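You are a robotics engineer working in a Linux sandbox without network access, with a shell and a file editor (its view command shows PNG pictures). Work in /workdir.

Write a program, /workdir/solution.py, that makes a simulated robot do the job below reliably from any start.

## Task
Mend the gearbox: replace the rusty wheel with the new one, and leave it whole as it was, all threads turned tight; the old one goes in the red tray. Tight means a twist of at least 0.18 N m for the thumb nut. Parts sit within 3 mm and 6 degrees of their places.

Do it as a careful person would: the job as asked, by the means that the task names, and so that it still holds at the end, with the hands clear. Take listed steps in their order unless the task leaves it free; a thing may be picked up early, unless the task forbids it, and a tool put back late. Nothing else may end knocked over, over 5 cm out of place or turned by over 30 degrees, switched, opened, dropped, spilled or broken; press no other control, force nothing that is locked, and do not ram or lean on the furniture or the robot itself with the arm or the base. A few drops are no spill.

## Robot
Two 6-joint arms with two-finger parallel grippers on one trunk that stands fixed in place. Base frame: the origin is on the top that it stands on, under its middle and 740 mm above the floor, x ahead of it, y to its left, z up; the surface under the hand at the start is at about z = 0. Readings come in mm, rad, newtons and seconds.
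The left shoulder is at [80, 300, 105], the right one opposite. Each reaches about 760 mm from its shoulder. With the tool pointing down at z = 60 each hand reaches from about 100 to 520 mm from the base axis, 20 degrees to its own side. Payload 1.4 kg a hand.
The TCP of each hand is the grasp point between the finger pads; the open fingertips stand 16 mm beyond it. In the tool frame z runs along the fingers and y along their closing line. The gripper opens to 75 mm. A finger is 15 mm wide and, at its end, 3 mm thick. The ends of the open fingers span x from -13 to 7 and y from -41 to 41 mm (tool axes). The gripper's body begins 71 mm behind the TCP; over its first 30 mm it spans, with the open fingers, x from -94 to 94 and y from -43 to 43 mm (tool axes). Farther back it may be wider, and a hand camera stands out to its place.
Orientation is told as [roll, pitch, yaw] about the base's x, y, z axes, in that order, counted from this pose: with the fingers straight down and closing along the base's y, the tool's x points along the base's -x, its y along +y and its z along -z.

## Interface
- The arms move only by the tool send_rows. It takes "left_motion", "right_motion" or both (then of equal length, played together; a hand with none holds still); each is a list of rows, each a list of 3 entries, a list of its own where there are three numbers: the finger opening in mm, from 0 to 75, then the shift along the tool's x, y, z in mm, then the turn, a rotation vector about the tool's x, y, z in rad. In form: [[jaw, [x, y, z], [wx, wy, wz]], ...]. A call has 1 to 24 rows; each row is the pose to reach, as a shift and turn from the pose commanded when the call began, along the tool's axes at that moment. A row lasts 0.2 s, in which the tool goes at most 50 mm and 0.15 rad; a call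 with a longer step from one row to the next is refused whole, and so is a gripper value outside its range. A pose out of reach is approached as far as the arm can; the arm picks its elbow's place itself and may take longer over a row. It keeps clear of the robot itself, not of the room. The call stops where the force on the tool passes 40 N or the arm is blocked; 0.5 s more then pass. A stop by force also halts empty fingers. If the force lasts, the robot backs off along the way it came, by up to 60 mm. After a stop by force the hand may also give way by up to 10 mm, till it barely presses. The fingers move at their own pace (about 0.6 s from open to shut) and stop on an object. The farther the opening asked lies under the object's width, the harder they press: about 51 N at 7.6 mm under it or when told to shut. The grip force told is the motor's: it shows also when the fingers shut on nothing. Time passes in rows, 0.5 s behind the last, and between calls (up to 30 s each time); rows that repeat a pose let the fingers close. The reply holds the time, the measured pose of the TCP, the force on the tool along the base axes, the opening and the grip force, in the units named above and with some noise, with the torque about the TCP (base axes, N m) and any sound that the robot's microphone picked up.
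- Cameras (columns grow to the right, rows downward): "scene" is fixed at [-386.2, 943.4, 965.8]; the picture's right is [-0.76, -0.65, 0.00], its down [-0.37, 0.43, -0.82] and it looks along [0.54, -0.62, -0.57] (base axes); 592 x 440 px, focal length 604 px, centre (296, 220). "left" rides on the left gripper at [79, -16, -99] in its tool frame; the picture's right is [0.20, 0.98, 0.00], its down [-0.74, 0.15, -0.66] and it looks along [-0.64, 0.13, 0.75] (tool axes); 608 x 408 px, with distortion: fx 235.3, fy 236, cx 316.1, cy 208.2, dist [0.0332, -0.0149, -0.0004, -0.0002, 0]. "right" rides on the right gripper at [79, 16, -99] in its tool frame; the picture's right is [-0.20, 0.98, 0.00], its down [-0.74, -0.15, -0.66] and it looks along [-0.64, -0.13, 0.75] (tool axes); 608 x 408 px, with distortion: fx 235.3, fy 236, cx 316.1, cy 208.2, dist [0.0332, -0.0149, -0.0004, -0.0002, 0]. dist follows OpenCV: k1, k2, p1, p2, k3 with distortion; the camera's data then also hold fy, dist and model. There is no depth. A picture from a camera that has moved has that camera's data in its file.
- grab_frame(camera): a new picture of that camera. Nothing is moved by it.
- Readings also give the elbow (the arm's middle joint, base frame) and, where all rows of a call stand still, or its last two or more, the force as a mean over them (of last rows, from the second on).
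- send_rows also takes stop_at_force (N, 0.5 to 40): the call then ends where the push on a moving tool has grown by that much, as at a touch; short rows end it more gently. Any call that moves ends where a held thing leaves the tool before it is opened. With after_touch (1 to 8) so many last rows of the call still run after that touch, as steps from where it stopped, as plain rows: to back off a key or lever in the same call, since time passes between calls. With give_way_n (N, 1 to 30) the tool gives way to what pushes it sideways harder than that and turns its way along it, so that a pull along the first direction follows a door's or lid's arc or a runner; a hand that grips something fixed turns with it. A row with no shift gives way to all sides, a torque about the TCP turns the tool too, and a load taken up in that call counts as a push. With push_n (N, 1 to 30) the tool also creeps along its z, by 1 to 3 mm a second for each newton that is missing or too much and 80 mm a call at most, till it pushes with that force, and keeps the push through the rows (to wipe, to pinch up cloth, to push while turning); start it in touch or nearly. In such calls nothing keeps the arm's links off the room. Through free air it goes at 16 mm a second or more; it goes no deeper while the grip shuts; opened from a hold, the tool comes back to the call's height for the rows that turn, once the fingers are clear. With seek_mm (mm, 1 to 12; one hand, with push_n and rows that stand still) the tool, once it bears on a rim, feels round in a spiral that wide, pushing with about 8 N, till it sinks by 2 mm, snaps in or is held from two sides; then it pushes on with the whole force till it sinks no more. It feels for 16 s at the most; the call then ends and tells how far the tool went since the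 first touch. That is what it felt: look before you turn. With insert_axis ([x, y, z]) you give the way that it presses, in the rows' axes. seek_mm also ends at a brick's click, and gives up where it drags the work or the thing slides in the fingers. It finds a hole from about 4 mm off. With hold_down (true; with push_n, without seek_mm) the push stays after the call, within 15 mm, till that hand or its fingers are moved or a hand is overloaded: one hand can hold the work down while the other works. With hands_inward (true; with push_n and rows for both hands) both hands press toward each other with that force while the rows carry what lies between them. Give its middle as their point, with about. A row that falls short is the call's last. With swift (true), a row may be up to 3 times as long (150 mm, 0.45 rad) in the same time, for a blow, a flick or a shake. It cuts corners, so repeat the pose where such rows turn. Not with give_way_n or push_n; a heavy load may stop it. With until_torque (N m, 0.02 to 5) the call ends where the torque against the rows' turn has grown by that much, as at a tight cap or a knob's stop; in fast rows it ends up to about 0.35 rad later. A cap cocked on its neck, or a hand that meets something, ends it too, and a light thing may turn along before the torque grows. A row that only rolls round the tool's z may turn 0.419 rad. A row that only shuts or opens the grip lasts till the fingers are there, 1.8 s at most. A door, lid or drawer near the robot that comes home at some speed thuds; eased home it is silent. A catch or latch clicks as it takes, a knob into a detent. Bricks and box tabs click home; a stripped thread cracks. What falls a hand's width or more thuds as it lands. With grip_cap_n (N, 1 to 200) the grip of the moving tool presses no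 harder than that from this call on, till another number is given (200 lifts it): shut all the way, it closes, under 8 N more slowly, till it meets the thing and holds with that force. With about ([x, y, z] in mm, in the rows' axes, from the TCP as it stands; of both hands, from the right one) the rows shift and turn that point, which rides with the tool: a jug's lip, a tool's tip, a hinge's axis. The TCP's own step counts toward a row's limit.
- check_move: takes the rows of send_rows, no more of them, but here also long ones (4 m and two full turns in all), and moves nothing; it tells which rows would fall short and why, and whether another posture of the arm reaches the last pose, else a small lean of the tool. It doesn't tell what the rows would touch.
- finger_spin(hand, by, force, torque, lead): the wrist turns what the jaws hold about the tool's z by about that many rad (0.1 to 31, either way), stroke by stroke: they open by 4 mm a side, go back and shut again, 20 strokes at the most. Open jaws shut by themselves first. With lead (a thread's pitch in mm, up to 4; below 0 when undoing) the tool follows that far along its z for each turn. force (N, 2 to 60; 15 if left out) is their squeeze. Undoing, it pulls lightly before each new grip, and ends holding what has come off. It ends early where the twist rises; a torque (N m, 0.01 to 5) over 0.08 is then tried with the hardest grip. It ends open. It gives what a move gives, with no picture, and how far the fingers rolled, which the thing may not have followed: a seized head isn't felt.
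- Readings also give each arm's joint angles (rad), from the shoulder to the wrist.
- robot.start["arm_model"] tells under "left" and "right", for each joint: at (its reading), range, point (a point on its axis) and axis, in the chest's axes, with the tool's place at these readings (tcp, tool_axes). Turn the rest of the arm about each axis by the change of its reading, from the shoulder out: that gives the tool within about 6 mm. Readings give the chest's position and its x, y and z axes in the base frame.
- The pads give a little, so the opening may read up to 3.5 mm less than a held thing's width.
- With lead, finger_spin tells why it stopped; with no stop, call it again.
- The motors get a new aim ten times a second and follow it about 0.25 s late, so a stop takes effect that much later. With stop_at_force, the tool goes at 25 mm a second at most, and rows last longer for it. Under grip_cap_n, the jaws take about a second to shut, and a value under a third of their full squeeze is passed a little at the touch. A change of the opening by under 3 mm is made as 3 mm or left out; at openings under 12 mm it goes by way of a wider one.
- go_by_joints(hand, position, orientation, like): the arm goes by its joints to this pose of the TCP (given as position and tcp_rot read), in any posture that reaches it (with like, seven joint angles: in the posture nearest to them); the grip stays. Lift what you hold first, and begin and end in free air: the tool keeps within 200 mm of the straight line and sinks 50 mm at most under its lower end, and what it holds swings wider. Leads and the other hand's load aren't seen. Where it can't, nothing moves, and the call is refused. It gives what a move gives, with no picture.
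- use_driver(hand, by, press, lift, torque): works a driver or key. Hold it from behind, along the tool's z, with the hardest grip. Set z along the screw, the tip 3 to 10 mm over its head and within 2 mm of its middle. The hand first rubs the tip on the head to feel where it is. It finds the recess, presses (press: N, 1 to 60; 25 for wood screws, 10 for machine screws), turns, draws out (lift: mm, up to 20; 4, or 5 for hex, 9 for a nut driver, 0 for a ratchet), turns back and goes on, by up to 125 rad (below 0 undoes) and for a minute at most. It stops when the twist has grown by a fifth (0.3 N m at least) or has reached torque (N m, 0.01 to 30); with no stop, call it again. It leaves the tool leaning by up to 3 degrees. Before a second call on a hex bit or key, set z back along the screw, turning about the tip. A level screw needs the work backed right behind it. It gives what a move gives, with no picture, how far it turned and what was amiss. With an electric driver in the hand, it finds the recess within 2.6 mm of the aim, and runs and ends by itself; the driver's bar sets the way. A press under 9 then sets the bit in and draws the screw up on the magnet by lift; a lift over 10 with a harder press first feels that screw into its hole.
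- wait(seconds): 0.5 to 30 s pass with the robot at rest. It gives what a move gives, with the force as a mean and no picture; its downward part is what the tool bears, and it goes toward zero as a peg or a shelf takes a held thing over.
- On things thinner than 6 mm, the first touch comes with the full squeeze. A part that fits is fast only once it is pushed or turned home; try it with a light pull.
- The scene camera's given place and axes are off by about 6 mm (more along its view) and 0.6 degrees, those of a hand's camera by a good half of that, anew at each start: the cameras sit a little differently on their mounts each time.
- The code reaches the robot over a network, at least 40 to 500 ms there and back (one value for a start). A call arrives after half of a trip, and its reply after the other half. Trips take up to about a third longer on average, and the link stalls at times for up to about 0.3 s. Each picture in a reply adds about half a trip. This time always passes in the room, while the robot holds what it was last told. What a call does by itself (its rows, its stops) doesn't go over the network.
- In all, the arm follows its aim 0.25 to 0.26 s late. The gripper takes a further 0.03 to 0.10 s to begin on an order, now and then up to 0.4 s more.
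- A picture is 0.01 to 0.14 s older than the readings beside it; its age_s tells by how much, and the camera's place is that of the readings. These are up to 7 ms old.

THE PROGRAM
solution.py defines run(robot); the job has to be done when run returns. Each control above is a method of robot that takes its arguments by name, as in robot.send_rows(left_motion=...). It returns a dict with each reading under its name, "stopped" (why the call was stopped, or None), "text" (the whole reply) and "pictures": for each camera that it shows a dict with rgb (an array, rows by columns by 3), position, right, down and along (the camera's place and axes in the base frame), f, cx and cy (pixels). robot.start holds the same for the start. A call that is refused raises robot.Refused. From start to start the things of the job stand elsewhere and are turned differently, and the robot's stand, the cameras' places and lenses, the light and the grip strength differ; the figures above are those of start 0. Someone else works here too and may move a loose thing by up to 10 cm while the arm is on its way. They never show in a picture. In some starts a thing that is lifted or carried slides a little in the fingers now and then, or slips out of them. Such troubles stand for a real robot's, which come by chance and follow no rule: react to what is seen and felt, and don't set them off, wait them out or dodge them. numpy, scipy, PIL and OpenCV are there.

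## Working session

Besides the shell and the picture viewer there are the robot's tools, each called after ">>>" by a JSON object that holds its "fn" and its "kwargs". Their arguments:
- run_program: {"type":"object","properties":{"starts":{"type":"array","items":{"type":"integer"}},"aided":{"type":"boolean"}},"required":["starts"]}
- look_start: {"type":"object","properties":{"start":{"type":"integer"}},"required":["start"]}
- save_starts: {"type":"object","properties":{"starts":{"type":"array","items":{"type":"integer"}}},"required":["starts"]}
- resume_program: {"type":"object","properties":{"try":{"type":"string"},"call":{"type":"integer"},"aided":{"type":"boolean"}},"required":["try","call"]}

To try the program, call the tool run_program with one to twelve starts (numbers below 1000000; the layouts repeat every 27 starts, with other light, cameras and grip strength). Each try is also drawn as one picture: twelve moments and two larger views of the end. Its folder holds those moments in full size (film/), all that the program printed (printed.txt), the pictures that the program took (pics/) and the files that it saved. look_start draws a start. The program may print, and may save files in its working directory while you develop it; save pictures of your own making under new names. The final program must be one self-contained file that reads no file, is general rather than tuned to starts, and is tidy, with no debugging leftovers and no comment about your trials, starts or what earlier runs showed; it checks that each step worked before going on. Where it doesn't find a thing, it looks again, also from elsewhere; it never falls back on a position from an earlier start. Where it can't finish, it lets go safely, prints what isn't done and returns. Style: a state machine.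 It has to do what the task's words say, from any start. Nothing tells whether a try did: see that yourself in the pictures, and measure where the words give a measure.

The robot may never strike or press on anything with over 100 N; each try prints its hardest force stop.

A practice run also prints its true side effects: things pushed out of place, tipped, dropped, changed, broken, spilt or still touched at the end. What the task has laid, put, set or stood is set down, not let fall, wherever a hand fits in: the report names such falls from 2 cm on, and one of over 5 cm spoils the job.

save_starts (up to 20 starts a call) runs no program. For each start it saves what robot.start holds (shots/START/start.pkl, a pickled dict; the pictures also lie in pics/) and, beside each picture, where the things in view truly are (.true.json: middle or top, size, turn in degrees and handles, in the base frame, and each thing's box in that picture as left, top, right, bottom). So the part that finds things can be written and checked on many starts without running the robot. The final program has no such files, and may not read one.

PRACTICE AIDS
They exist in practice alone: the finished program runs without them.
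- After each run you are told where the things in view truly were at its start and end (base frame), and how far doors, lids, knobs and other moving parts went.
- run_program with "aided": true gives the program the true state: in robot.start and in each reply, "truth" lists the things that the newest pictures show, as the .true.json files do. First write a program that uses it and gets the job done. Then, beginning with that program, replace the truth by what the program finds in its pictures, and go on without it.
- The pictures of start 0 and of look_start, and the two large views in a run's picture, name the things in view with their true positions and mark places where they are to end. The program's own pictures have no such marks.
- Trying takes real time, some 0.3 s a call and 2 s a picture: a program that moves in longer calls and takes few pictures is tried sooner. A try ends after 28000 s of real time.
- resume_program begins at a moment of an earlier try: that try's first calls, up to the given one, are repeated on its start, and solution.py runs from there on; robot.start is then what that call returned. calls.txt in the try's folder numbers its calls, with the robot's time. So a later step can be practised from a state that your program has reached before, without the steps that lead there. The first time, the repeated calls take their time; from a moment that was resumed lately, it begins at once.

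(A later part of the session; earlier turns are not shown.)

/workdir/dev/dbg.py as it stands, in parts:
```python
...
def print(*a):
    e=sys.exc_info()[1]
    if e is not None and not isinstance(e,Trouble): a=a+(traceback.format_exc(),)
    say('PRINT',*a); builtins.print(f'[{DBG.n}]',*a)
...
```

>>> {"fn": "run_program", "kwargs": {"starts": [124,125,126,127,128,129,130,131,132,133,134,135]}}

```text
start 124: the program ran to its end; ended at 1269 s after 688 calls; force stops 0; side effects: none; picture: runs/036_start124/film.png
truly, at the start (base frame, mm): gearbox housing middle [204.0, -16.0, 29.0], turned -75.0 degrees; new wheel middle [182.0, 191.0, 17.0], turned 105.0 degrees; gear cover middle [160.0, -27.0, 53.0], turned -75.0 degrees; thumb nut middle [149.0, 46.0, 55.0], turned -75.0 degrees; thumb nut middle [186.0, -97.0, 55.0], turned -75.0 degrees; crank middle [221.0, -34.0, 76.0], turned -60.0 degrees; rusty wheel middle [162.0, -5.0, 45.0], turned -75.0 degrees; scrap top [297.0, -274.0, 4.0], turned -111.0 degrees; green parts tray middle [317.0, 326.0, 6.0], turned -118.0 degrees; red tray middle [297.0, -274.0, 16.0], turned -111.0 degrees; opener leaflet middle [537.0, 372.0, 133.0], turned -83.0 degrees; yellow t-shirt middle [518.0, 17.0, 38.0], its own corners (two of the hem, then the upper outer ends) [[603.0, 6.0, 2.0], [513.0, -10.0, 2.0], [500.0, 117.0, 1.0], [575.0, -58.0, 2.0]], the middle of its top edge [429.0, 77.0, 1.0], 17% lying open
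truly, at the end (base frame, mm): gearbox housing middle [204.0, -16.0, 29.0], turned -75.0 degrees; new wheel middle [162.0, -5.0, 45.0], turned 75.0 degrees; gear cover middle [160.0, -27.0, 53.0], turned -76.0 degrees; thumb nut middle [149.0, 46.0, 55.0], turned 93.0 degrees; thumb nut middle [186.0, -97.0, 55.0], turned -84.0 degrees; crank middle [221.0, -33.0, 76.0], turned -59.0 degrees; rusty wheel middle [299.0, -278.0, 21.0], turned -121.0 degrees; scrap top [297.0, -274.0, 4.0], turned -111.0 degrees; green parts tray middle [317.0, 326.0, 6.0], turned -118.0 degrees; red tray middle [297.0, -274.0, 16.0], turned -111.0 degrees; opener leaflet middle [537.0, 372.0, 133.0], turned -83.0 degrees
Trouble with 'put the rusty wheel in the red tray': the rusty wheel has slipped out.
The gearbox is mended.

start 125: the program ran to its end; ended at 1125 s after 616 calls; force stops 0; side effects: none; picture: runs/036_start125/film.png
truly, at the start (base frame, mm): gearbox housing middle [285.0, -34.0, 29.0], turned -101.0 degrees; new wheel middle [271.0, 340.0, 17.0], turned -64.0 degrees; gear cover middle [240.0, -26.0, 53.0], turned -101.0 degrees; thumb nut middle [262.0, 46.0, 55.0], turned -101.0 degrees; thumb nut middle [235.0, -100.0, 55.0], turned -101.0 degrees; crank middle [293.0, -58.0, 76.0], turned -86.0 degrees; rusty wheel middle [252.0, -6.0, 45.0], turned -101.0 degrees; scrap top [425.0, -309.0, 4.0], turned -93.0 degrees; red tray middle [425.0, -309.0, 16.0], turned -93.0 degrees; green parts tray middle [371.0, 261.0, 6.0], turned -109.0 degrees; opener leaflet middle [590.0, 370.0, 133.0], turned -93.0 degrees; yellow t-shirt middle [568.0, -33.0, 38.0], its own corners (two of the hem, then the upper outer ends) [[653.0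, -44.0, 2.0], [563.0, -60.0, 2.0], [550.0, 67.0, 1.0], [625.0, -108.0, 2.0]], the middle of its top edge [479.0, 27.0, 1.0], 17% lying open
truly, at the end (base frame, mm): gearbox housing middle [285.0, -34.0, 29.0], turned -101.0 degrees; brass gear middle [244.0, -48.0, 46.0], turned -85.0 degrees; new wheel middle [252.0, -6.0, 45.0], turned -102.0 degrees; gear cover middle [240.0, -26.0, 53.0], turned -101.0 degrees; thumb nut middle [262.0, 46.0, 55.0], turned 173.0 degrees; thumb nut middle [235.0, -100.0, 55.0], turned -80.0 degrees; crank middle [293.0, -57.0, 76.0], turned -84.0 degrees; rusty wheel middle [421.0, -300.0, 21.0], turned -117.0 degrees; scrap top [425.0, -309.0, 4.0], turned -93.0 degrees; red tray middle [425.0, -309.0, 16.0], turned -93.0 degrees; green parts tray middle [371.0, 261.0, 6.0], turned -109.0 degrees; opener leaflet middle [590.0, 370.0, 133.0], turned -93.0 degrees
The gearbox is mended.

start 126: the program ran to its end; ended at 1280 s after 635 calls; force stops 0; side effects: none; picture: runs/036_start126/film.png
truly, at the start (base frame, mm): gearbox housing middle [234.0, 66.0, 29.0], turned -53.0 degrees; new wheel middle [343.0, 475.0, 17.0], turned -31.0 degrees; gear cover middle [198.0, 39.0, 53.0], turned -53.0 degrees; thumb nut middle [159.0, 102.0, 55.0], turned -53.0 degrees; thumb nut middle [249.0, -15.0, 55.0], turned -53.0 degrees; crank middle [257.0, 56.0, 76.0], turned -38.0 degrees; rusty wheel middle [191.0, 60.0, 45.0], turned -53.0 degrees; scrap top [368.0, -231.0, 4.0], turned -113.0 degrees; red tray middle [368.0, -231.0, 16.0], turned -113.0 degrees; green parts tray middle [295.0, 338.0, 6.0], turned -113.0 degrees; opener leaflet middle [526.0, 434.0, 133.0], turned -91.0 degrees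; yellow t-shirt middle [518.0, 67.0, 38.0], its own corners (two of the hem, then the upper outer ends) [[603.0, 56.0, 2.0], [513.0, 40.0, 2.0], [500.0, 167.0, 1.0], [575.0, -8.0, 2.0]], the middle of its top edge [429.0, 127.0, 1.0], 17% lying open
truly, at the end (base frame, mm): gearbox housing middle [234.0, 66.0, 29.0], turned -52.0 degrees; new wheel middle [191.0, 60.0, 45.0], turned -82.0 degrees; gear cover middle [198.0, 38.0, 53.0], turned -52.0 degrees; thumb nut middle [159.0, 102.0, 55.0], turned -145.0 degrees; thumb nut middle [249.0, -15.0, 55.0], turned 95.0 degrees; crank middle [256.0, 57.0, 76.0], turned -37.0 degrees; rusty wheel middle [365.0, -231.0, 21.0], turned -90.0 degrees; scrap top [368.0, -231.0, 4.0], turned -113.0 degrees; green parts tray middle [295.0, 338.0, 6.0], turned -113.0 degrees; red tray middle [368.0, -231.0, 16.0], turned -113.0 degrees; opener leaflet middle [526.0, 434.0, 133.0], turned -91.0 degrees; yellow t-shirt middle [518.0, 67.0, 38.0], its own corners (two of the hem, then the upper outer ends) [[603.0, 56.0, 2.0], [513.0, 40.0, 2.0], [500.0, 167.0, 1.0], [575.0, -8.0, 2.0]], the middle of its top edge [429.0, 127.0, 1.0], 17% lying open
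The gearbox is mended.

start 127: the program ran to its end; ended at 1151 s after 605 calls; force stops 0; side effects: none; picture: runs/036_start127/film.png
truly, at the start (base frame, mm): gearbox housing middle [261.0, -49.0, 29.0], turned -86.0 degrees; new wheel middle [175.0, 210.0, 17.0], turned -98.0 degrees; gear cover middle [216.0, -52.0, 53.0], turned -86.0 degrees; thumb nut middle [219.0, 22.0, 55.0], turned -86.0 degrees; thumb nut middle [229.0, -126.0, 55.0], turned -86.0 degrees; crank middle [275.0, -71.0, 76.0], turned -71.0 degrees; rusty wheel middle [223.0, -31.0, 45.0], turned -86.0 degrees; scrap top [278.0, -348.0, 4.0], turned -115.0 degrees; opener leaflet middle [536.0, 317.0, 133.0], turned -96.0 degrees; green parts tray middle [294.0, 290.0, 6.0], turned -94.0 degrees; red tray middle [278.0, -348.0, 16.0], turned -115.0 degrees; yellow t-shirt middle [518.0, -33.0, 38.0], its own corners (two of the hem, then the upper outer ends) [[603.0, -44.0, 2.0], [513.0, -60.0, 2.0], [500.0, 67.0, 1.0], [575.0, -108.0, 2.0]], the middle of its top edge [429.0, 27.0, 1.0], 17% lying open
truly, at the end (base frame, mm): gearbox housing middle [261.0, -49.0, 29.0], turned -86.0 degrees; new wheel middle [223.0, -30.0, 45.0], turned -26.0 degrees; gear cover middle [216.0, -51.0, 53.0], turned -87.0 degrees; thumb nut middle [219.0, 22.0, 55.0], turned 164.0 degrees; thumb nut middle [229.0, -126.0, 55.0], turned 10.0 degrees; crank middle [275.0, -71.0, 76.0], turned -72.0 degrees; rusty wheel middle [277.0, -346.0, 21.0], turned -118.0 degrees; scrap top [277.0, -348.0, 4.0], turned -115.0 degrees; red tray middle [277.0, -348.0, 16.0], turned -115.0 degrees; green parts tray middle [294.0, 290.0, 6.0], turned -94.0 degrees; opener leaflet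 middle [536.0, 317.0, 133.0], turned -96.0 degrees; yellow t-shirt middle [518.0, -33.0, 38.0], its own corners (two of the hem, then the upper outer ends) [[603.0, -44.0, 2.0], [513.0, -60.0, 2.0], [500.0, 67.0, 1.0], [575.0, -108.0, 2.0]], the middle of its top edge [429.0, 27.0, 1.0], 17% lying open
The gearbox is mended.

start 128: the program ran to its end; ended at 1172 s after 641 calls; force stops 0; side effects: none; picture: runs/036_start128/film.png
truly, at the start (base frame, mm): gearbox housing middle [262.0, -58.0, 29.0], turned -64.0 degrees; new wheel middle [395.0, 263.0, 25.0], turned -124.0 degrees; gear cover middle [221.0, -78.0, 53.0], turned -64.0 degrees; thumb nut middle [196.0, -8.0, 55.0], turned -64.0 degrees; thumb nut middle [261.0, -141.0, 55.0], turned -64.0 degrees; crank middle [283.0, -73.0, 76.0], turned -49.0 degrees; rusty wheel middle [219.0, -56.0, 45.0], turned -64.0 degrees; scrap top [434.0, -319.0, 4.0], turned -65.0 degrees; red tray middle [434.0, -319.0, 16.0], turned -65.0 degrees; green parts tray middle [363.0, 244.0, 6.0], turned -113.0 degrees; opener leaflet middle [587.0, 317.0, 133.0], turned -92.0 degrees; yellow t-shirt middle [568.0, -33.0, 38.0], its own corners (two of the hem, then the upper outer ends) [[653.0, -44.0, 2.0], [563.0, -60.0, 2.0], [550.0, 67.0, 1.0], [625.0, -108.0, 2.0]], the middle of its top edge [479.0, 27.0, 1.0], 17% lying open
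truly, at the end (base frame, mm): gearbox housing middle [267.0, -60.0, 29.0], turned -57.0 degrees; brass gear middle [247.0, -98.0, 46.0], turned -41.0 degrees; new wheel middle [224.0, -62.0, 45.0], turned -120.0 degrees; gear cover middle [230.0, -84.0, 53.0], turned -57.0 degrees; thumb nut middle [196.0, -18.0, 55.0], turned -12.0 degrees; thumb nut middle [276.0, -143.0, 55.0], turned -3.0 degrees; crank middle [289.0, -72.0, 76.0], turned -42.0 degrees; rusty wheel middle [435.0, -307.0, 21.0], turned -117.0 degrees; scrap top [434.0, -319.0, 4.0], turned -65.0 degrees; red tray middle [434.0, -319.0, 16.0], turned -65.0 degrees; green parts tray middle [363.0, 244.0, 6.0], turned -113.0 degrees; opener leaflet middle [587.0, 317.0, 133.0], turned -92.0 degrees
Trouble with 'take off the thumb nuts': the thumb nut has swung round in the fingers.
Trouble with 'take off the thumb nuts': the thumb nut has swung round in the fingers.
The gearbox is mended.

start 129: the program ran to its end; ended at 1226 s after 626 calls; force stops 0; side effects: none; picture: runs/036_start129/film.png
truly, at the start (base frame, mm): gearbox housing middle [278.0, 37.0, 29.0], turned -94.0 degrees; new wheel middle [234.0, 393.0, 17.0], turned -92.0 degrees; gear cover middle [233.0, 40.0, 53.0], turned -94.0 degrees; thumb nut middle [246.0, 113.0, 55.0], turned -94.0 degrees; thumb nut middle [236.0, -35.0, 55.0], turned -94.0 degrees; crank middle [289.0, 14.0, 76.0], turned -79.0 degrees; rusty wheel middle [242.0, 60.0, 45.0], turned -94.0 degrees; scrap top [389.0, -195.0, 4.0], turned -71.0 degrees; green parts tray middle [355.0, 365.0, 6.0], turned -66.0 degrees; red tray middle [389.0, -195.0, 16.0], turned -71.0 degrees; opener leaflet middle [602.0, 418.0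, 133.0], turned -93.0 degrees; yellow t-shirt middle [568.0, 67.0, 38.0], its own corners (two of the hem, then the upper outer ends) [[653.0, 56.0, 2.0], [563.0, 40.0, 2.0], [550.0, 167.0, 1.0], [625.0, -8.0, 2.0]], the middle of its top edge [479.0, 127.0, 1.0], 17% lying open
truly, at the end (base frame, mm): gearbox housing middle [278.0, 37.0, 29.0], turned -94.0 degrees; new wheel middle [243.0, 60.0, 45.0], turned -153.0 degrees; gear cover middle [233.0, 39.0, 53.0], turned -94.0 degrees; thumb nut middle [246.0, 113.0, 55.0], turned -144.0 degrees; thumb nut middle [236.0, -35.0, 55.0], turned -69.0 degrees; crank middle [289.0, 14.0, 76.0], turned -78.0 degrees; rusty wheel middle [383.0, -190.0, 21.0], turned -88.0 degrees; scrap top [389.0, -195.0, 4.0], turned -71.0 degrees; green parts tray middle [355.0, 365.0, 6.0], turned -66.0 degrees; red tray middle [389.0, -195.0, 16.0], turned -71.0 degrees; opener leaflet middle [602.0, 418.0, 133.0], turned -93.0 degrees
The gearbox is mended.

start 130: the program ran to its end; ended at 1255 s after 635 calls; force stops 0; side effects: none; picture: runs/036_start130/film.png
truly, at the start (base frame, mm): gearbox housing middle [249.0, -30.0, 29.0], turned -114.0 degrees; new wheel middle [394.0, 279.0, 25.0], turned -58.0 degrees; gear cover middle [207.0, -12.0, 53.0], turned -114.0 degrees; thumb nut middle [244.0, 53.0, 55.0], turned -114.0 degrees; thumb nut middle [185.0, -83.0, 55.0], turned -114.0 degrees; crank middle [251.0, -55.0, 76.0], turned -99.0 degrees; rusty wheel middle [223.0, 4.0, 45.0], turned -114.0 degrees; scrap top [387.0, -295.0, 4.0], turned -60.0 degrees; red tray middle [387.0, -295.0, 16.0], turned -60.0 degrees; green parts tray middle [372.0, 255.0, 6.0], turned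 -77.0 degrees; opener leaflet middle [586.0, 350.0, 133.0], turned -94.0 degrees; yellow t-shirt middle [568.0, -33.0, 38.0], its own corners (two of the hem, then the upper outer ends) [[653.0, -44.0, 2.0], [563.0, -60.0, 2.0], [550.0, 67.0, 1.0], [625.0, -108.0, 2.0]], the middle of its top edge [479.0, 27.0, 1.0], 17% lying open
truly, at the end (base frame, mm): gearbox housing middle [249.0, -30.0, 29.0], turned -114.0 degrees; brass gear middle [206.0, -34.0, 46.0], turned -99.0 degrees; new wheel middle [223.0, 5.0, 45.0], turned -85.0 degrees; gear cover middle [207.0, -12.0, 53.0], turned -114.0 degrees; thumb nut middle [245.0, 53.0, 55.0], turned 9.0 degrees; thumb nut middle [185.0, -83.0, 55.0], turned 102.0 degrees; crank middle [252.0, -55.0, 76.0], turned -98.0 degrees; rusty wheel middle [384.0, -293.0, 21.0], turned -118.0 degrees; scrap top [387.0, -295.0, 4.0], turned -60.0 degrees; red tray middle [387.0, -295.0, 16.0], turned -60.0 degrees; green parts tray middle [372.0, 255.0, 6.0], turned -77.0 degrees; opener leaflet middle [586.0, 350.0, 133.0], turned -94.0 degrees
The gearbox is mended.

start 131: the program ran to its end; ended at 1118 s after 627 calls; force stops 0; side effects: none; picture: runs/036_start131/film.png
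truly, at the start (base frame, mm): gearbox housing middle [222.0, -105.0, 29.0], turned -85.0 degrees; new wheel middle [281.0, 171.0, 25.0], turned -173.0 degrees; gear cover middle [177.0, -109.0, 53.0], turned -85.0 degrees; thumb nut middle [178.0, -34.0, 55.0], turned -85.0 degrees; thumb nut middle [192.0, -182.0, 55.0], turned -85.0 degrees; crank middle [237.0, -126.0, 76.0], turned -70.0 degrees; rusty wheel middle [183.0, -87.0, 45.0], turned -85.0 degrees; scrap top [330.0, -398.0, 4.0], turned -66.0 degrees; red tray middle [330.0, -398.0, 16.0], turned -66.0 degrees; opener leaflet middle [545.0, 194.0, 133.0], turned -90.0 degrees; yellow t-shirt middle [517.0, -133.0, 38.0], its own corners (two of the hem, then the upper outer ends) [[603.0, -144.0, 2.0], [513.0, -161.0, 2.0], [500.0, -33.0, 1.0], [575.0, -208.0, 2.0]], the middle of its top edge [429.0, -73.0, 1.0], 17% lying open; green parts tray middle [295.0, 134.0, 6.0], turned -97.0 degrees
truly, at the end (base frame, mm): gearbox housing middle [223.0, -105.0, 29.0], turned -85.0 degrees; brass gear middle [187.0, -129.0, 46.0], turned -69.0 degrees; new wheel middle [183.0, -87.0, 45.0], turned -145.0 degrees; gear cover middle [177.0, -108.0, 53.0], turned -85.0 degrees; thumb nut middle [179.0, -34.0, 55.0], turned 4.0 degrees; thumb nut middle [192.0, -182.0, 55.0], turned -170.0 degrees; rusty wheel middle [331.0, -396.0, 21.0], turned -149.0 degrees; scrap top [330.0, -398.0, 4.0], turned -66.0 degrees; red tray middle [330.0, -398.0, 16.0], turned -66.0 degrees; green parts tray middle [295.0, 134.0, 6.0], turned -97.0 degrees; opener leaflet middle [545.0, 194.0, 133.0], turned -90.0 degrees; yellow t-shirt middle [517.0, -133.0, 38.0], its own corners (two of the hem, then the upper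 outer ends) [[603.0, -144.0, 2.0], [513.0, -161.0, 2.0], [500.0, -33.0, 1.0], [575.0, -208.0, 2.0]], the middle of its top edge [429.0, -73.0, 1.0], 17% lying open
The gearbox is mended.

start 132: the program ran to its end; ended at 1249 s after 649 calls; force stops 0; side effects: none; picture: runs/036_start132/film.png
truly, at the start (base frame, mm): gearbox housing middle [248.0, 20.0, 29.0], turned -64.0 degrees; new wheel middle [304.0, 351.0, 25.0], turned -119.0 degrees; gear cover middle [207.0, 0.0, 53.0], turned -64.0 degrees; thumb nut middle [182.0, 70.0, 55.0], turned -64.0 degrees; thumb nut middle [247.0, -63.0, 55.0], turned -64.0 degrees; crank middle [269.0, 6.0, 76.0], turned -49.0 degrees; rusty wheel middle [205.0, 23.0, 45.0], turned -64.0 degrees; scrap top [291.0, -256.0, 4.0], turned -114.0 degrees; green parts tray middle [304.0, 351.0, 6.0], turned -119.0 degrees; red tray middle [291.0, -256.0, 16.0], turned -114.0 degrees; opener leaflet middle [551.0, 374.0, 133.0], turned -93.0 degrees; yellow t-shirt middle [518.0, 17.0, 38.0], its own corners (two of the hem, then the upper outer ends) [[603.0, 6.0, 2.0], [513.0, -10.0, 2.0], [500.0, 117.0, 1.0], [575.0, -58.0, 2.0]], the middle of its top edge [429.0, 77.0, 1.0], 17% lying open
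truly, at the end (base frame, mm): gearbox housing middle [248.0, 20.0, 29.0], turned -64.0 degrees; new wheel middle [205.0, 23.0, 45.0], turned -122.0 degrees; gear cover middle [208.0, 0.0, 53.0], turned -64.0 degrees; thumb nut middle [182.0, 70.0, 55.0], turned 53.0 degrees; thumb nut middle [247.0, -63.0, 55.0], turned -113.0 degrees; crank middle [269.0, 6.0, 76.0], turned -48.0 degrees; rusty wheel middle [288.0, -257.0, 21.0], turned -90.0 degrees; scrap top [291.0, -256.0, 4.0], turned -114.0 degrees; green parts tray middle [304.0, 351.0, 6.0], turned -119.0 degrees; red tray middle [291.0, -256.0, 16.0], turned -114.0 degrees; opener leaflet middle [551.0, 374.0, 133.0], turned -93.0 degrees
The gearbox is mended.

start 133: the program ran to its end; ended at 1129 s after 599 calls; force stops 0; side effects: none; picture: runs/036_start133/film.png
truly, at the start (base frame, mm): gearbox housing middle [240.0, -8.0, 29.0], turned -55.0 degrees; new wheel middle [438.0, 228.0, 17.0], turned 68.0 degrees; gear cover middle [203.0, -34.0, 53.0], turned -55.0 degrees; thumb nut middle [167.0, 31.0, 55.0], turned -55.0 degrees; thumb nut middle [252.0, -90.0, 55.0], turned -55.0 degrees; crank middle [263.0, -19.0, 76.0], turned -40.0 degrees; rusty wheel middle [198.0, -12.0, 45.0], turned -55.0 degrees; scrap top [361.0, -288.0, 4.0], turned -83.0 degrees; red tray middle [361.0, -288.0, 16.0], turned -83.0 degrees; green parts tray middle [340.0, 310.0, 6.0], turned -78.0 degrees; opener leaflet middle [591.0, 415.0, 133.0], turned -92.0 degrees; yellow t-shirt middle [568.0, 17.0, 38.0], its own corners (two of the hem, then the upper outer ends) [[653.0, 6.0, 2.0], [563.0, -10.0, 2.0], [550.0, 117.0, 1.0], [625.0, -58.0, 2.0]], the middle of its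 top edge [479.0, 77.0, 1.0], 17% lying open
truly, at the end (base frame, mm): gearbox housing middle [241.0, -8.0, 29.0], turned -55.0 degrees; brass gear middle [222.0, -47.0, 46.0], turned -40.0 degrees; new wheel middle [198.0, -12.0, 45.0], turned 95.0 degrees; gear cover middle [203.0, -34.0, 53.0], turned -55.0 degrees; thumb nut middle [168.0, 31.0, 55.0], turned 49.0 degrees; thumb nut middle [252.0, -90.0, 55.0], turned -26.0 degrees; crank middle [263.0, -19.0, 76.0], turned -40.0 degrees; rusty wheel middle [354.0, -297.0, 21.0], turned -90.0 degrees; scrap top [360.0, -288.0, 4.0], turned -83.0 degrees; green parts tray middle [340.0, 310.0, 6.0], turned -78.0 degrees; red tray middle [360.0, -288.0, 16.0], turned -83.0 degrees; opener leaflet middle [594.0, 415.0, 133.0], turned -91.0 degrees
The gearbox is mended.

start 134: the program ran to its end; ended at 1164 s after 640 calls; force stops 0; side effects: none; picture: runs/036_start134/film.png
truly, at the start (base frame, mm): gearbox housing middle [249.0, 3.0, 29.0], turned -94.0 degrees; new wheel middle [236.0, 227.0, 17.0], turned 77.0 degrees; gear cover middle [203.0, 7.0, 53.0], turned -94.0 degrees; thumb nut middle [217.0, 80.0, 55.0], turned -94.0 degrees; thumb nut middle [206.0, -68.0, 55.0], turned -94.0 degrees; crank middle [259.0, -19.0, 76.0], turned -79.0 degrees; rusty wheel middle [213.0, 27.0, 45.0], turned -94.0 degrees; scrap top [342.0, -356.0, 4.0], turned -103.0 degrees; green parts tray middle [361.0, 266.0, 6.0], turned -112.0 degrees; red tray middle [342.0, -356.0, 16.0], turned -103.0 degrees; opener leaflet middle [594.0, 356.0, 133.0], turned -87.0 degrees; yellow t-shirt middle [568.0, -33.0, 38.0], its own corners (two of the hem, then the upper outer ends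) [[653.0, -44.0, 2.0], [563.0, -60.0, 2.0], [550.0, 67.0, 1.0], [625.0, -108.0, 2.0]], the middle of its top edge [479.0, 27.0, 1.0], 17% lying open
truly, at the end (base frame, mm): gearbox housing middle [249.0, 3.0, 29.0], turned -94.0 degrees; new wheel middle [213.0, 27.0, 45.0], turned 55.0 degrees; gear cover middle [203.0, 7.0, 53.0], turned -94.0 degrees; thumb nut middle [217.0, 80.0, 55.0], turned 36.0 degrees; thumb nut middle [206.0, -68.0, 55.0], turned -59.0 degrees; crank middle [259.0, -18.0, 76.0], turned -78.0 degrees; rusty wheel middle [335.0, -359.0, 21.0], turned -120.0 degrees; scrap top [342.0, -356.0, 4.0], turned -103.0 degrees; red tray middle [342.0, -356.0, 16.0], turned -103.0 degrees; green parts tray middle [361.0, 266.0, 6.0], turned -112.0 degrees; opener leaflet middle [594.0, 356.0, 133.0], turned -87.0 degrees
The gearbox is mended.

start 135: the program ran to its end; ended at 1232 s after 629 calls; force stops 0; side effects: none; picture: runs/036_start135/film.png
truly, at the start (base frame, mm): gearbox housing middle [251.0, -32.0, 29.0], turned -91.0 degrees; new wheel middle [442.0, 218.0, 17.0], turned 31.0 degrees; gear cover middle [205.0, -31.0, 53.0], turned -91.0 degrees; thumb nut middle [215.0, 43.0, 55.0], turned -91.0 degrees; thumb nut middle [212.0, -105.0, 55.0], turned -91.0 degrees; crank middle [263.0, -54.0, 76.0], turned -76.0 degrees; rusty wheel middle [214.0, -10.0, 45.0], turned -91.0 degrees; scrap top [333.0, -290.0, 4.0], turned -62.0 degrees; red tray middle [333.0, -290.0, 16.0], turned -62.0 degrees; green parts tray middle [340.0, 260.0, 6.0], turned -90.0 degrees; opener leaflet middle [599.0, 339.0, 133.0], turned -91.0 degrees; yellow t-shirt middle [568.0, -33.0, 38.0], its own corners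 (two of the hem, then the upper outer ends) [[653.0, -44.0, 2.0], [563.0, -60.0, 2.0], [550.0, 67.0, 1.0], [625.0, -108.0, 2.0]], the middle of its top edge [479.0, 27.0, 1.0], 17% lying open
truly, at the end (base frame, mm): gearbox housing middle [251.0, -32.0, 29.0], turned -91.0 degrees; new wheel middle [214.0, -10.0, 45.0], turned -1.0 degrees; gear cover middle [205.0, -31.0, 53.0], turned -91.0 degrees; thumb nut middle [215.0, 43.0, 55.0], turned -1.0 degrees; thumb nut middle [212.0, -105.0, 55.0], turned 156.0 degrees; crank middle [263.0, -53.0, 76.0], turned -74.0 degrees; rusty wheel middle [331.0, -291.0, 21.0], turned -121.0 degrees; scrap top [333.0, -290.0, 4.0], turned -62.0 degrees; red tray middle [333.0, -290.0, 16.0], turned -62.0 degrees; green parts tray middle [340.0, 260.0, 6.0], turned -90.0 degrees; opener leaflet middle [599.0, 339.0, 133.0], turned -91.0 degrees
The gearbox is mended.
```

```bash
cd /workdir; cp solution.py bak/solution_036.py; sed -n 118,175p runs/036_start128/calls.txt | cut -c1-150; ls runs/036_start128/pics | tr '\n' ' ' | cut -c1-900
```

```text
118 248.0 s send_rows
119 249.4 s send_rows
120 250.4 s send_rows
121 251.5 s send_rows
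122 256.9 s send_rows
123 259.2 s send_rows
124 260.3 s send_rows
125 265.7 s send_rows
126 267.9 s send_rows
127 269.1 s send_rows
128 270.2 s send_rows
129 275.8 s send_rows
130 277.9 s send_rows
131 277.9 s grab_frame
132 285.2 s send_rows
133 286.8 s send_rows
134 286.9 s grab_frame
135 293.8 s send_rows
136 296.2 s send_rows
137 296.3 s grab_frame
138 298.0 s send_rows
139 299.4 s send_rows
140 300.5 s send_rows
141 301.7 s send_rows
142 302.5 s send_rows
143 303.7 s send_rows
144 305.1 s send_rows
145 306.6 s send_rows
146 309.0 s send_rows
147 309.1 s grab_frame
148 314.4 s send_rows
149 314.5 s grab_frame
150 318.2 s send_rows
151 318.2 s grab_frame
152 327.0 s send_rows
153 327.1 s grab_frame
154 328.4 s send_rows
155 329.1 s send_rows
156 329.2 s grab_frame
157 330.5 s send_rows
158 331.4 s send_rows
159 331.5 s grab_frame
160 332.6 s send_rows
161 336.6 s send_rows
162 337.8 s send_rows
163 343.2 s send_rows
164 345.6 s send_rows
165 346.9 s send_rows
166 352.5 s send_rows
167 354.9 s send_rows
168 356.1 s send_rows
169 361.5 s send_rows
170 363.9 s send_rows
171 365.1 s send_rows
172 370.6 s send_rows
173 373.0 s send_rows
174 374.2 s send_rows
175 379.6 s send_rows
000_left.json 000_left.png 000_right.json 000_right.png 000_scene.json 000_scene.png 001_right.json 001_right.png 004_right.json 004_right.png 007_right.json 007_right.png 009_right.json 009_right.png 012_right.json 012_right.png 014_right.json 014_right.png 015_left.json 015_left.png 019_left.json 019_left.png 021_left.json 021_left.png 024_left.json 024_left.png 026_left.json 026_left.png 029_left.json 029_left.png 031_right.json 031_right.png 034_right.json 034_right.png 036_left.json 036_left.png 039_left.json 039_left.png 043_right.json 043_right.png 046_right.json 046_right.png 049_right.json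 049_right.png 051_right.json 051_right.png 056_right.json 056_right.png 066_right.json 066_right.png 069_right.json 069_right.png 071_right.json 071_right.png 074_right.json 074_right.png 079_right.json 079_right.png 162_right.json 162_right.png 166_right.json 166_right.png 169_right.json 169_
```

View /workdir/runs/036_start131/film.png

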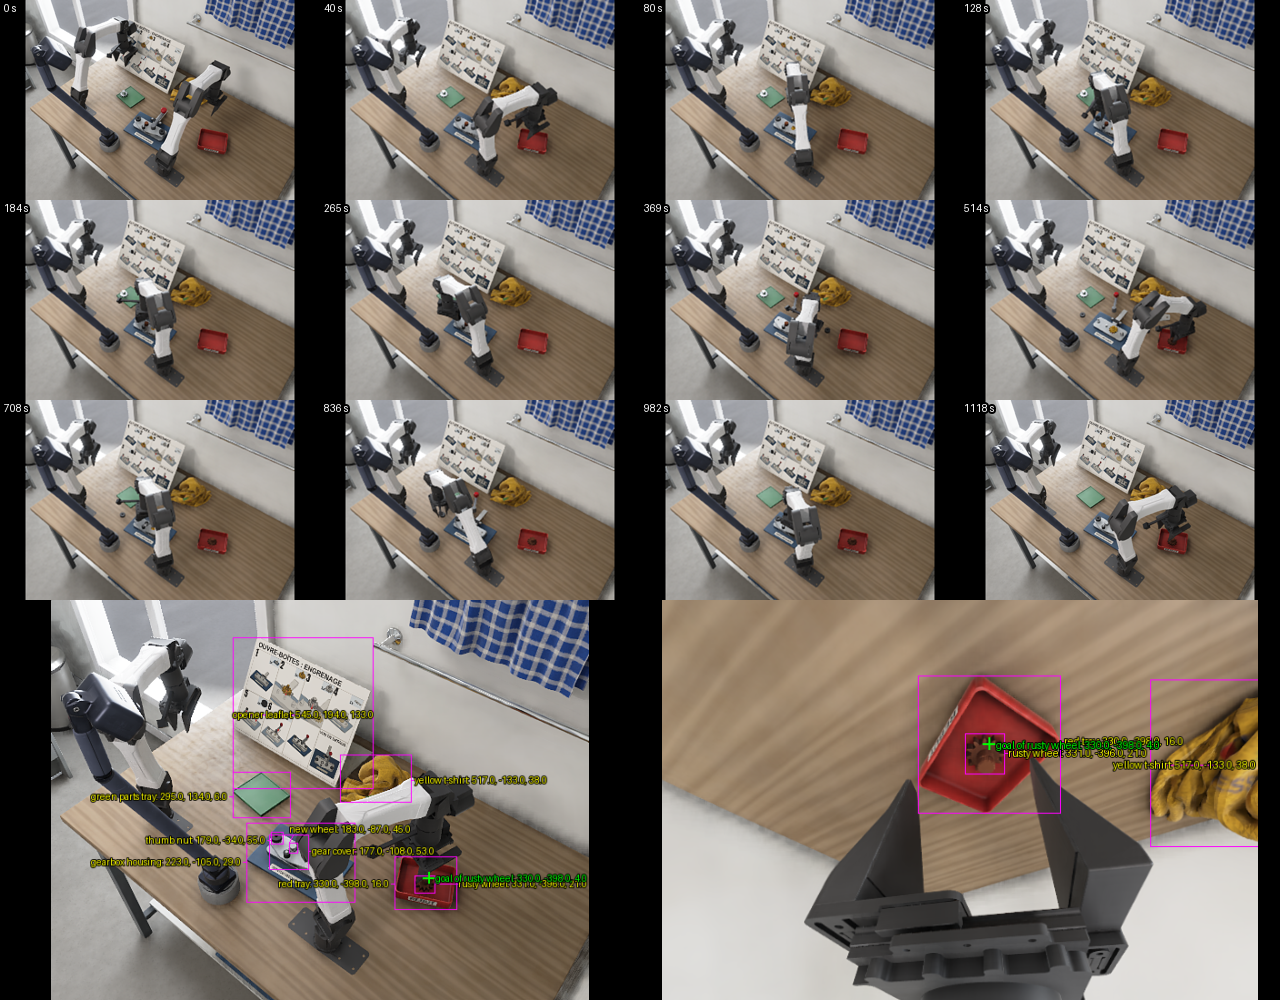

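```bash
cd /workdir; cat /tmp/t.py; ls runs/036_start131/pics/*.png | tail -3; ls runs/036_start128/pics/*.png | sed 's/.*\///;s/.png//' | tr '\n' ' '
```

```text
import cv2,sys,numpy as np
d=sys.argv[1]; sc=float(sys.argv[2]); nc=int(sys.argv[3]); box=eval(sys.argv[4])
ims=[]
for n in sys.argv[5:]:
    im=cv2.imread(f'{d}/pics/{n}.png')[box[1]:box[3],box[0]:box[2]]
    im=cv2.resize(im,None,fx=sc,fy=sc,interpolation=cv2.INTER_CUBIC); cv2.putText(im,n,(4,16),0,0.5,(0,0,255),1); ims.append(im)
while len(ims)%nc: ims.append(ims[0]*0)
cv2.imwrite('/tmp/g.png',np.vstack([np.hstack(ims[i:i+nc]) for i in range(0,len(ims),nc)]))
runs/036_start131/pics/680_right.png
runs/036_start131/pics/681_right.png
runs/036_start131/pics/682_right.png
000_left 000_right 000_scene 001_right 004_right 007_right 009_right 012_right 014_right 015_left 019_left 021_left 024_left 026_left 029_left 031_right 034_right 036_left 039_left 043_right 046_right 049_right 051_right 056_right 066_right 069_right 071_right 074_right 079_right 162_right 166_right 169_right 180_right 182_right 185_right 187_right 190_right 193_right 267_right 276_right 278_right 281_right 289_right 291_right 295_right 303_right 305_right 307_right 310_right 316_right 318_right 322_right 331_right 333_left 336_left 339_left 341_left 345_left 347_left 351_left 362_left 363_left 366_right 368_right 374_right 376_right 379_right 384_right 394_right 399_right 405_right 415_right 417_right 419_right 422_right 429_right 431_right 435_right 439_right 447_right 528_right 531_right 534_right 538_right 547_right 550_right 553_right 558_right 560_right 563_right 630_right 633_right 636_right 639_right 643_right 645_right 649_right 653_right 658_right 666_right 683_right 685_right 687_right 690_right 692_right 693_right 695_right 696_right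 697_right 698_right 
```

```bash
cd /workdir; python3 /tmp/t.py runs/036_start128 1.0 4 "(120,0,500,292)" 162_right 166_right 169_right 180_right 182_right 185_right 193_right 267_right 276_right 278_right 281_right 289_right; cp /tmp/g.png /tmp/g1.png; python3 /tmp/t.py runs/036_start131 1.0 4 "(120,0,500,292)" 680_right 682_right;  python3 -c "
import cv2,numpy as np; cv2.imwrite('/tmp/g.png',np.vstack([cv2.imread('/tmp/g1.png'),cv2.imread('/tmp/g.png')]))"
```

```text
(no output)
```

View /tmp/g.png

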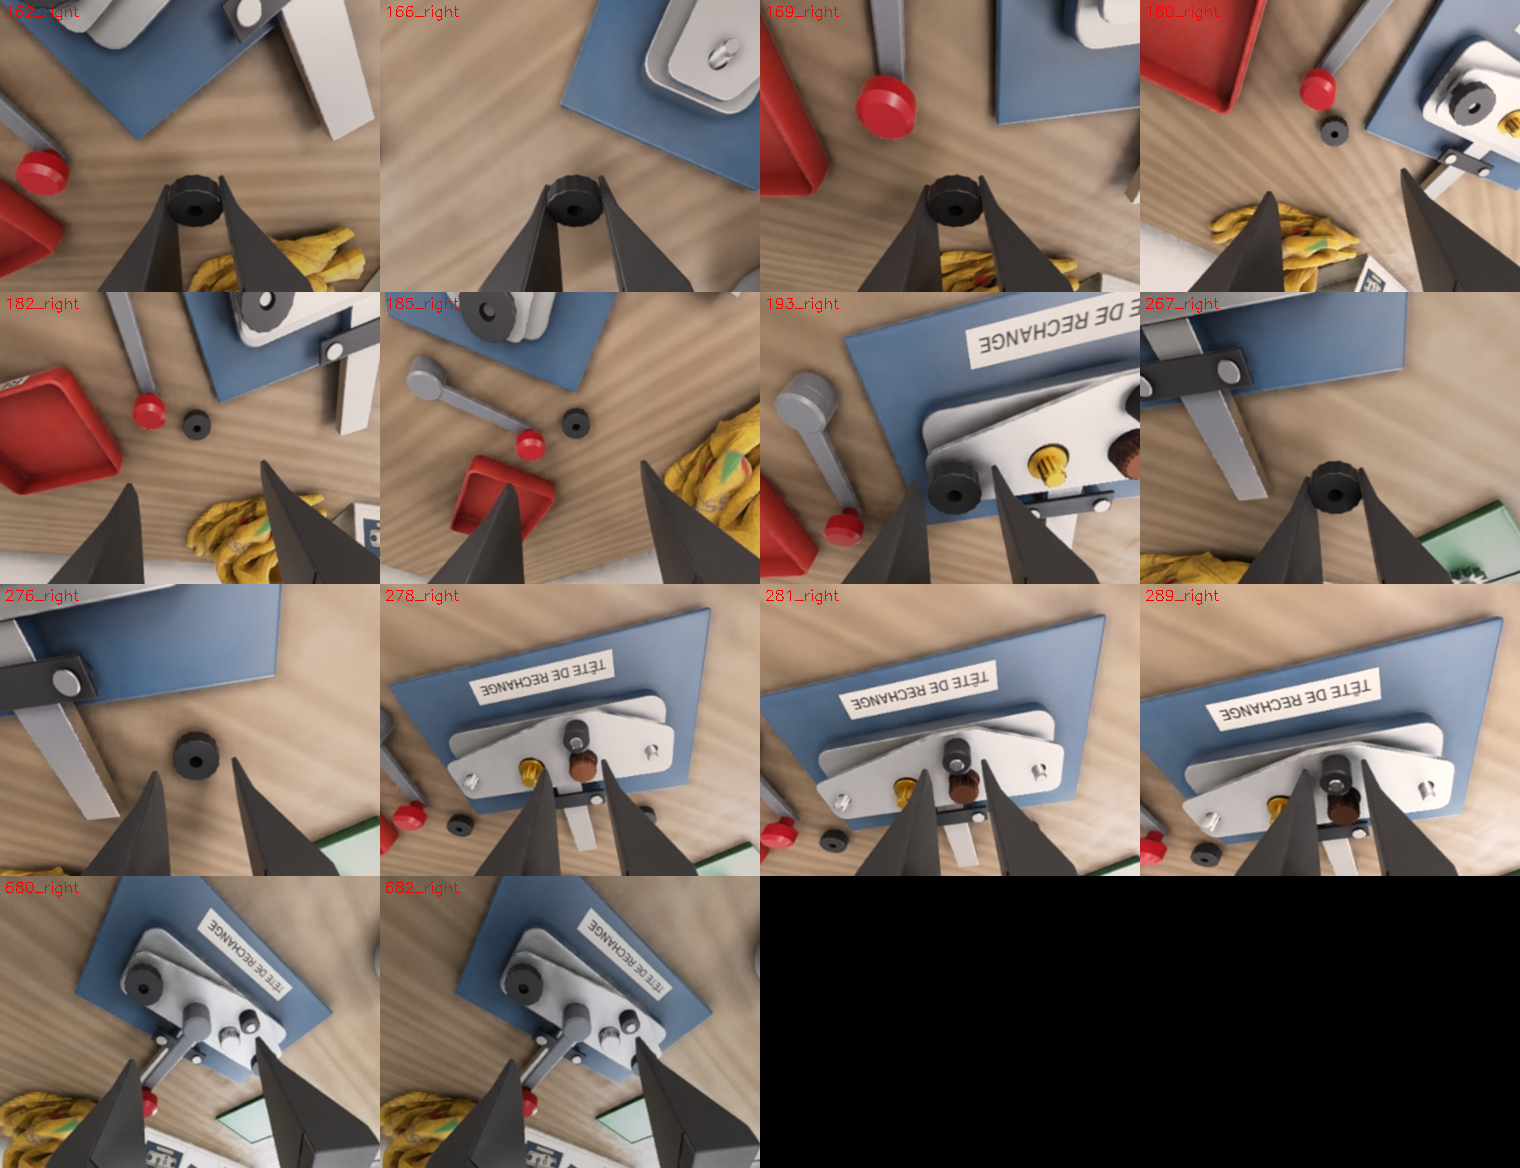

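```bash
cd /workdir; python3 - <<'E'
import cv2,glob,numpy as np
fs=sorted(glob.glob('runs/036_start128/film/*.png')); ims=[]
a=cv2.imread(fs[0]).astype(int); m=(a[...,0]-a[...,2]>25); m[:a.shape[0]//3]=0
n,l,st,c=cv2.connectedComponentsWithStats(cv2.dilate(m.astype(np.uint8),np.ones((9,9)))); k=1+st[1:,4].argmax(); x,y=c[k].astype(int); print(a.shape,x,y)
for f in fs:
    im=cv2.resize(cv2.imread(f)[max(0,y-65):y+55,max(0,x-80):x+80],None,fx=2.2,fy=2.2,interpolation=cv2.INTER_CUBIC); cv2.putText(im,f.split('/')[-1],(4,16),0,0.5,(0,0,255),1); ims.append(im)
cv2.imwrite('/tmp/g.png',np.vstack([np.hstack(ims[i:i+4]) for i in range(0,12,4)]))
E
grep -n grab runs/036_start128/calls.txt | sed -n 22,36p | tr '\n' ';'
```

```text
(400, 640, 3) 290 303
54:54 83.1 s grab_frame;56:56 87.8 s grab_frame;58:58 89.2 s grab_frame;61:61 91.4 s grab_frame;65:65 93.9 s grab_frame;131:131 277.9 s grab_frame;134:134 286.9 s grab_frame;137:137 296.3 s grab_frame;147:147 309.1 s grab_frame;149:149 314.5 s grab_frame;151:151 318.2 s grab_frame;153:153 327.1 s grab_frame;156:156 329.2 s grab_frame;159:159 331.5 s grab_frame;225:225 520.6 s grab_frame;
```

View /tmp/g.png

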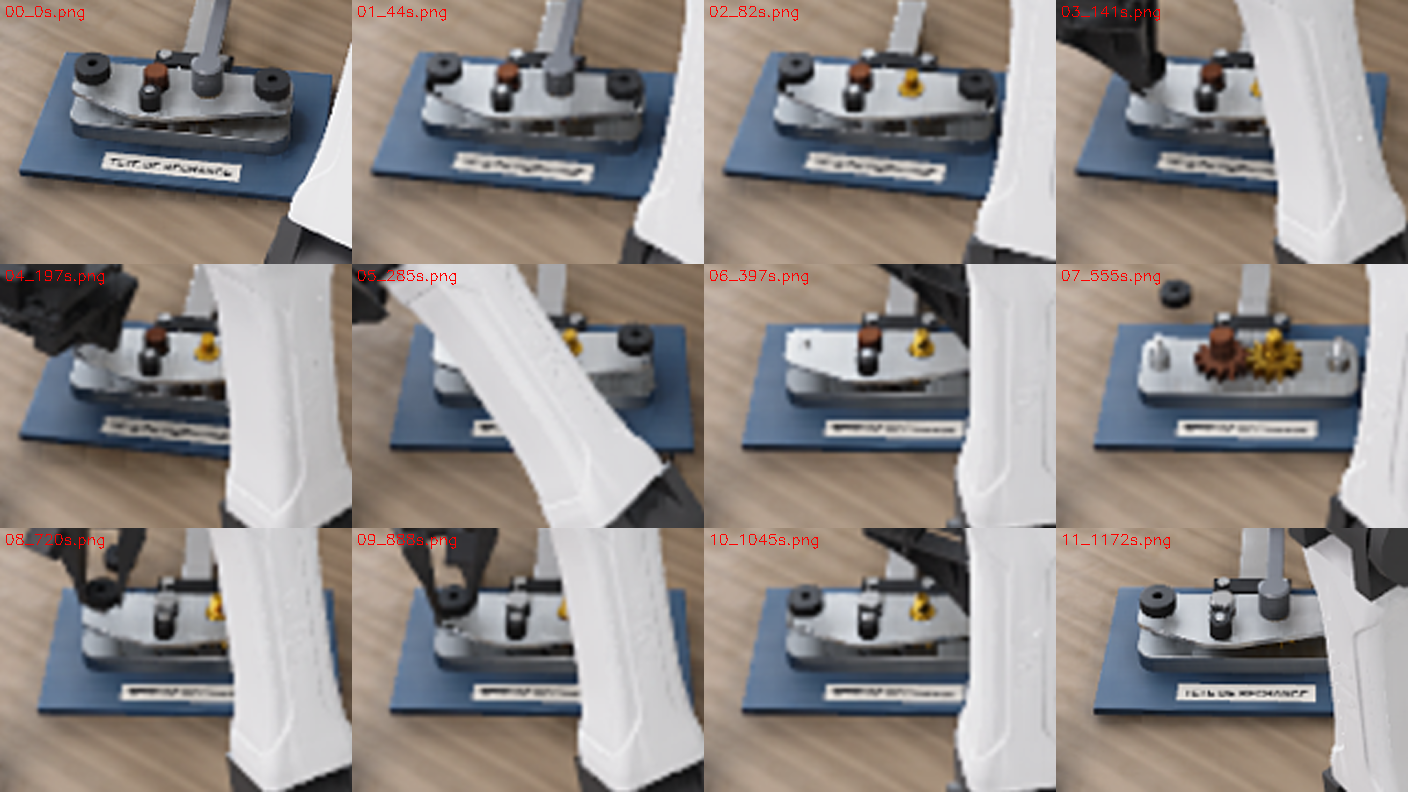

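```bash
cd /workdir && md5sum solution.py && cat src/[1-9]*.py | md5sum && wc -l src/*.py && ls runs | tail -5 && ls runs/036* && cat dev/mk.sh
```

```text
10166fdf961e901ba64412967382acde  solution.py
10166fdf961e901ba64412967382acde  -
  112 src/10_geom.py
  118 src/20_shape.py
   72 src/30_parts.py
  239 src/40_vision.py
  121 src/45_rummage.py
  320 src/50_arm.py
  297 src/60_cell.py
  423 src/70_moves.py
  179 src/80_fit.py
  215 src/90_job.py
 2096 total
036_start131
036_start132
036_start133
036_start134
036_start135
runs/036_start124:
calls.txt
film
film.png
pics
printed.txt
solution.py

runs/036_start125:
calls.txt
film
film.png
pics
printed.txt
solution.py

runs/036_start126:
calls.txt
film
film.png
pics
printed.txt
solution.py

runs/036_start127:
calls.txt
film
film.png
pics
printed.txt
solution.py

runs/036_start128:
calls.txt
film
film.png
pics
printed.txt
solution.py

runs/036_start129:
calls.txt
film
film.png
pics
printed.txt
solution.py

runs/036_start130:
calls.txt
film
film.png
pics
printed.txt
solution.py

runs/036_start131:
calls.txt
film
film.png
pics
printed.txt
solution.py

runs/036_start132:
calls.txt
film
film.png
pics
printed.txt
solution.py

runs/036_start133:
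calls.txt
film
film.png
pics
printed.txt
solution.py

runs/036_start134:
calls.txt
film
film.png
pics
printed.txt
solution.py

runs/036_start135:
calls.txt
film
film.png
pics
printed.txt
solution.py
#!/bin/sh
cd /workdir; cat src/[1-9]*.py dev/dbg.py $1 > solution.py; python3 -m py_compile solution.py
```

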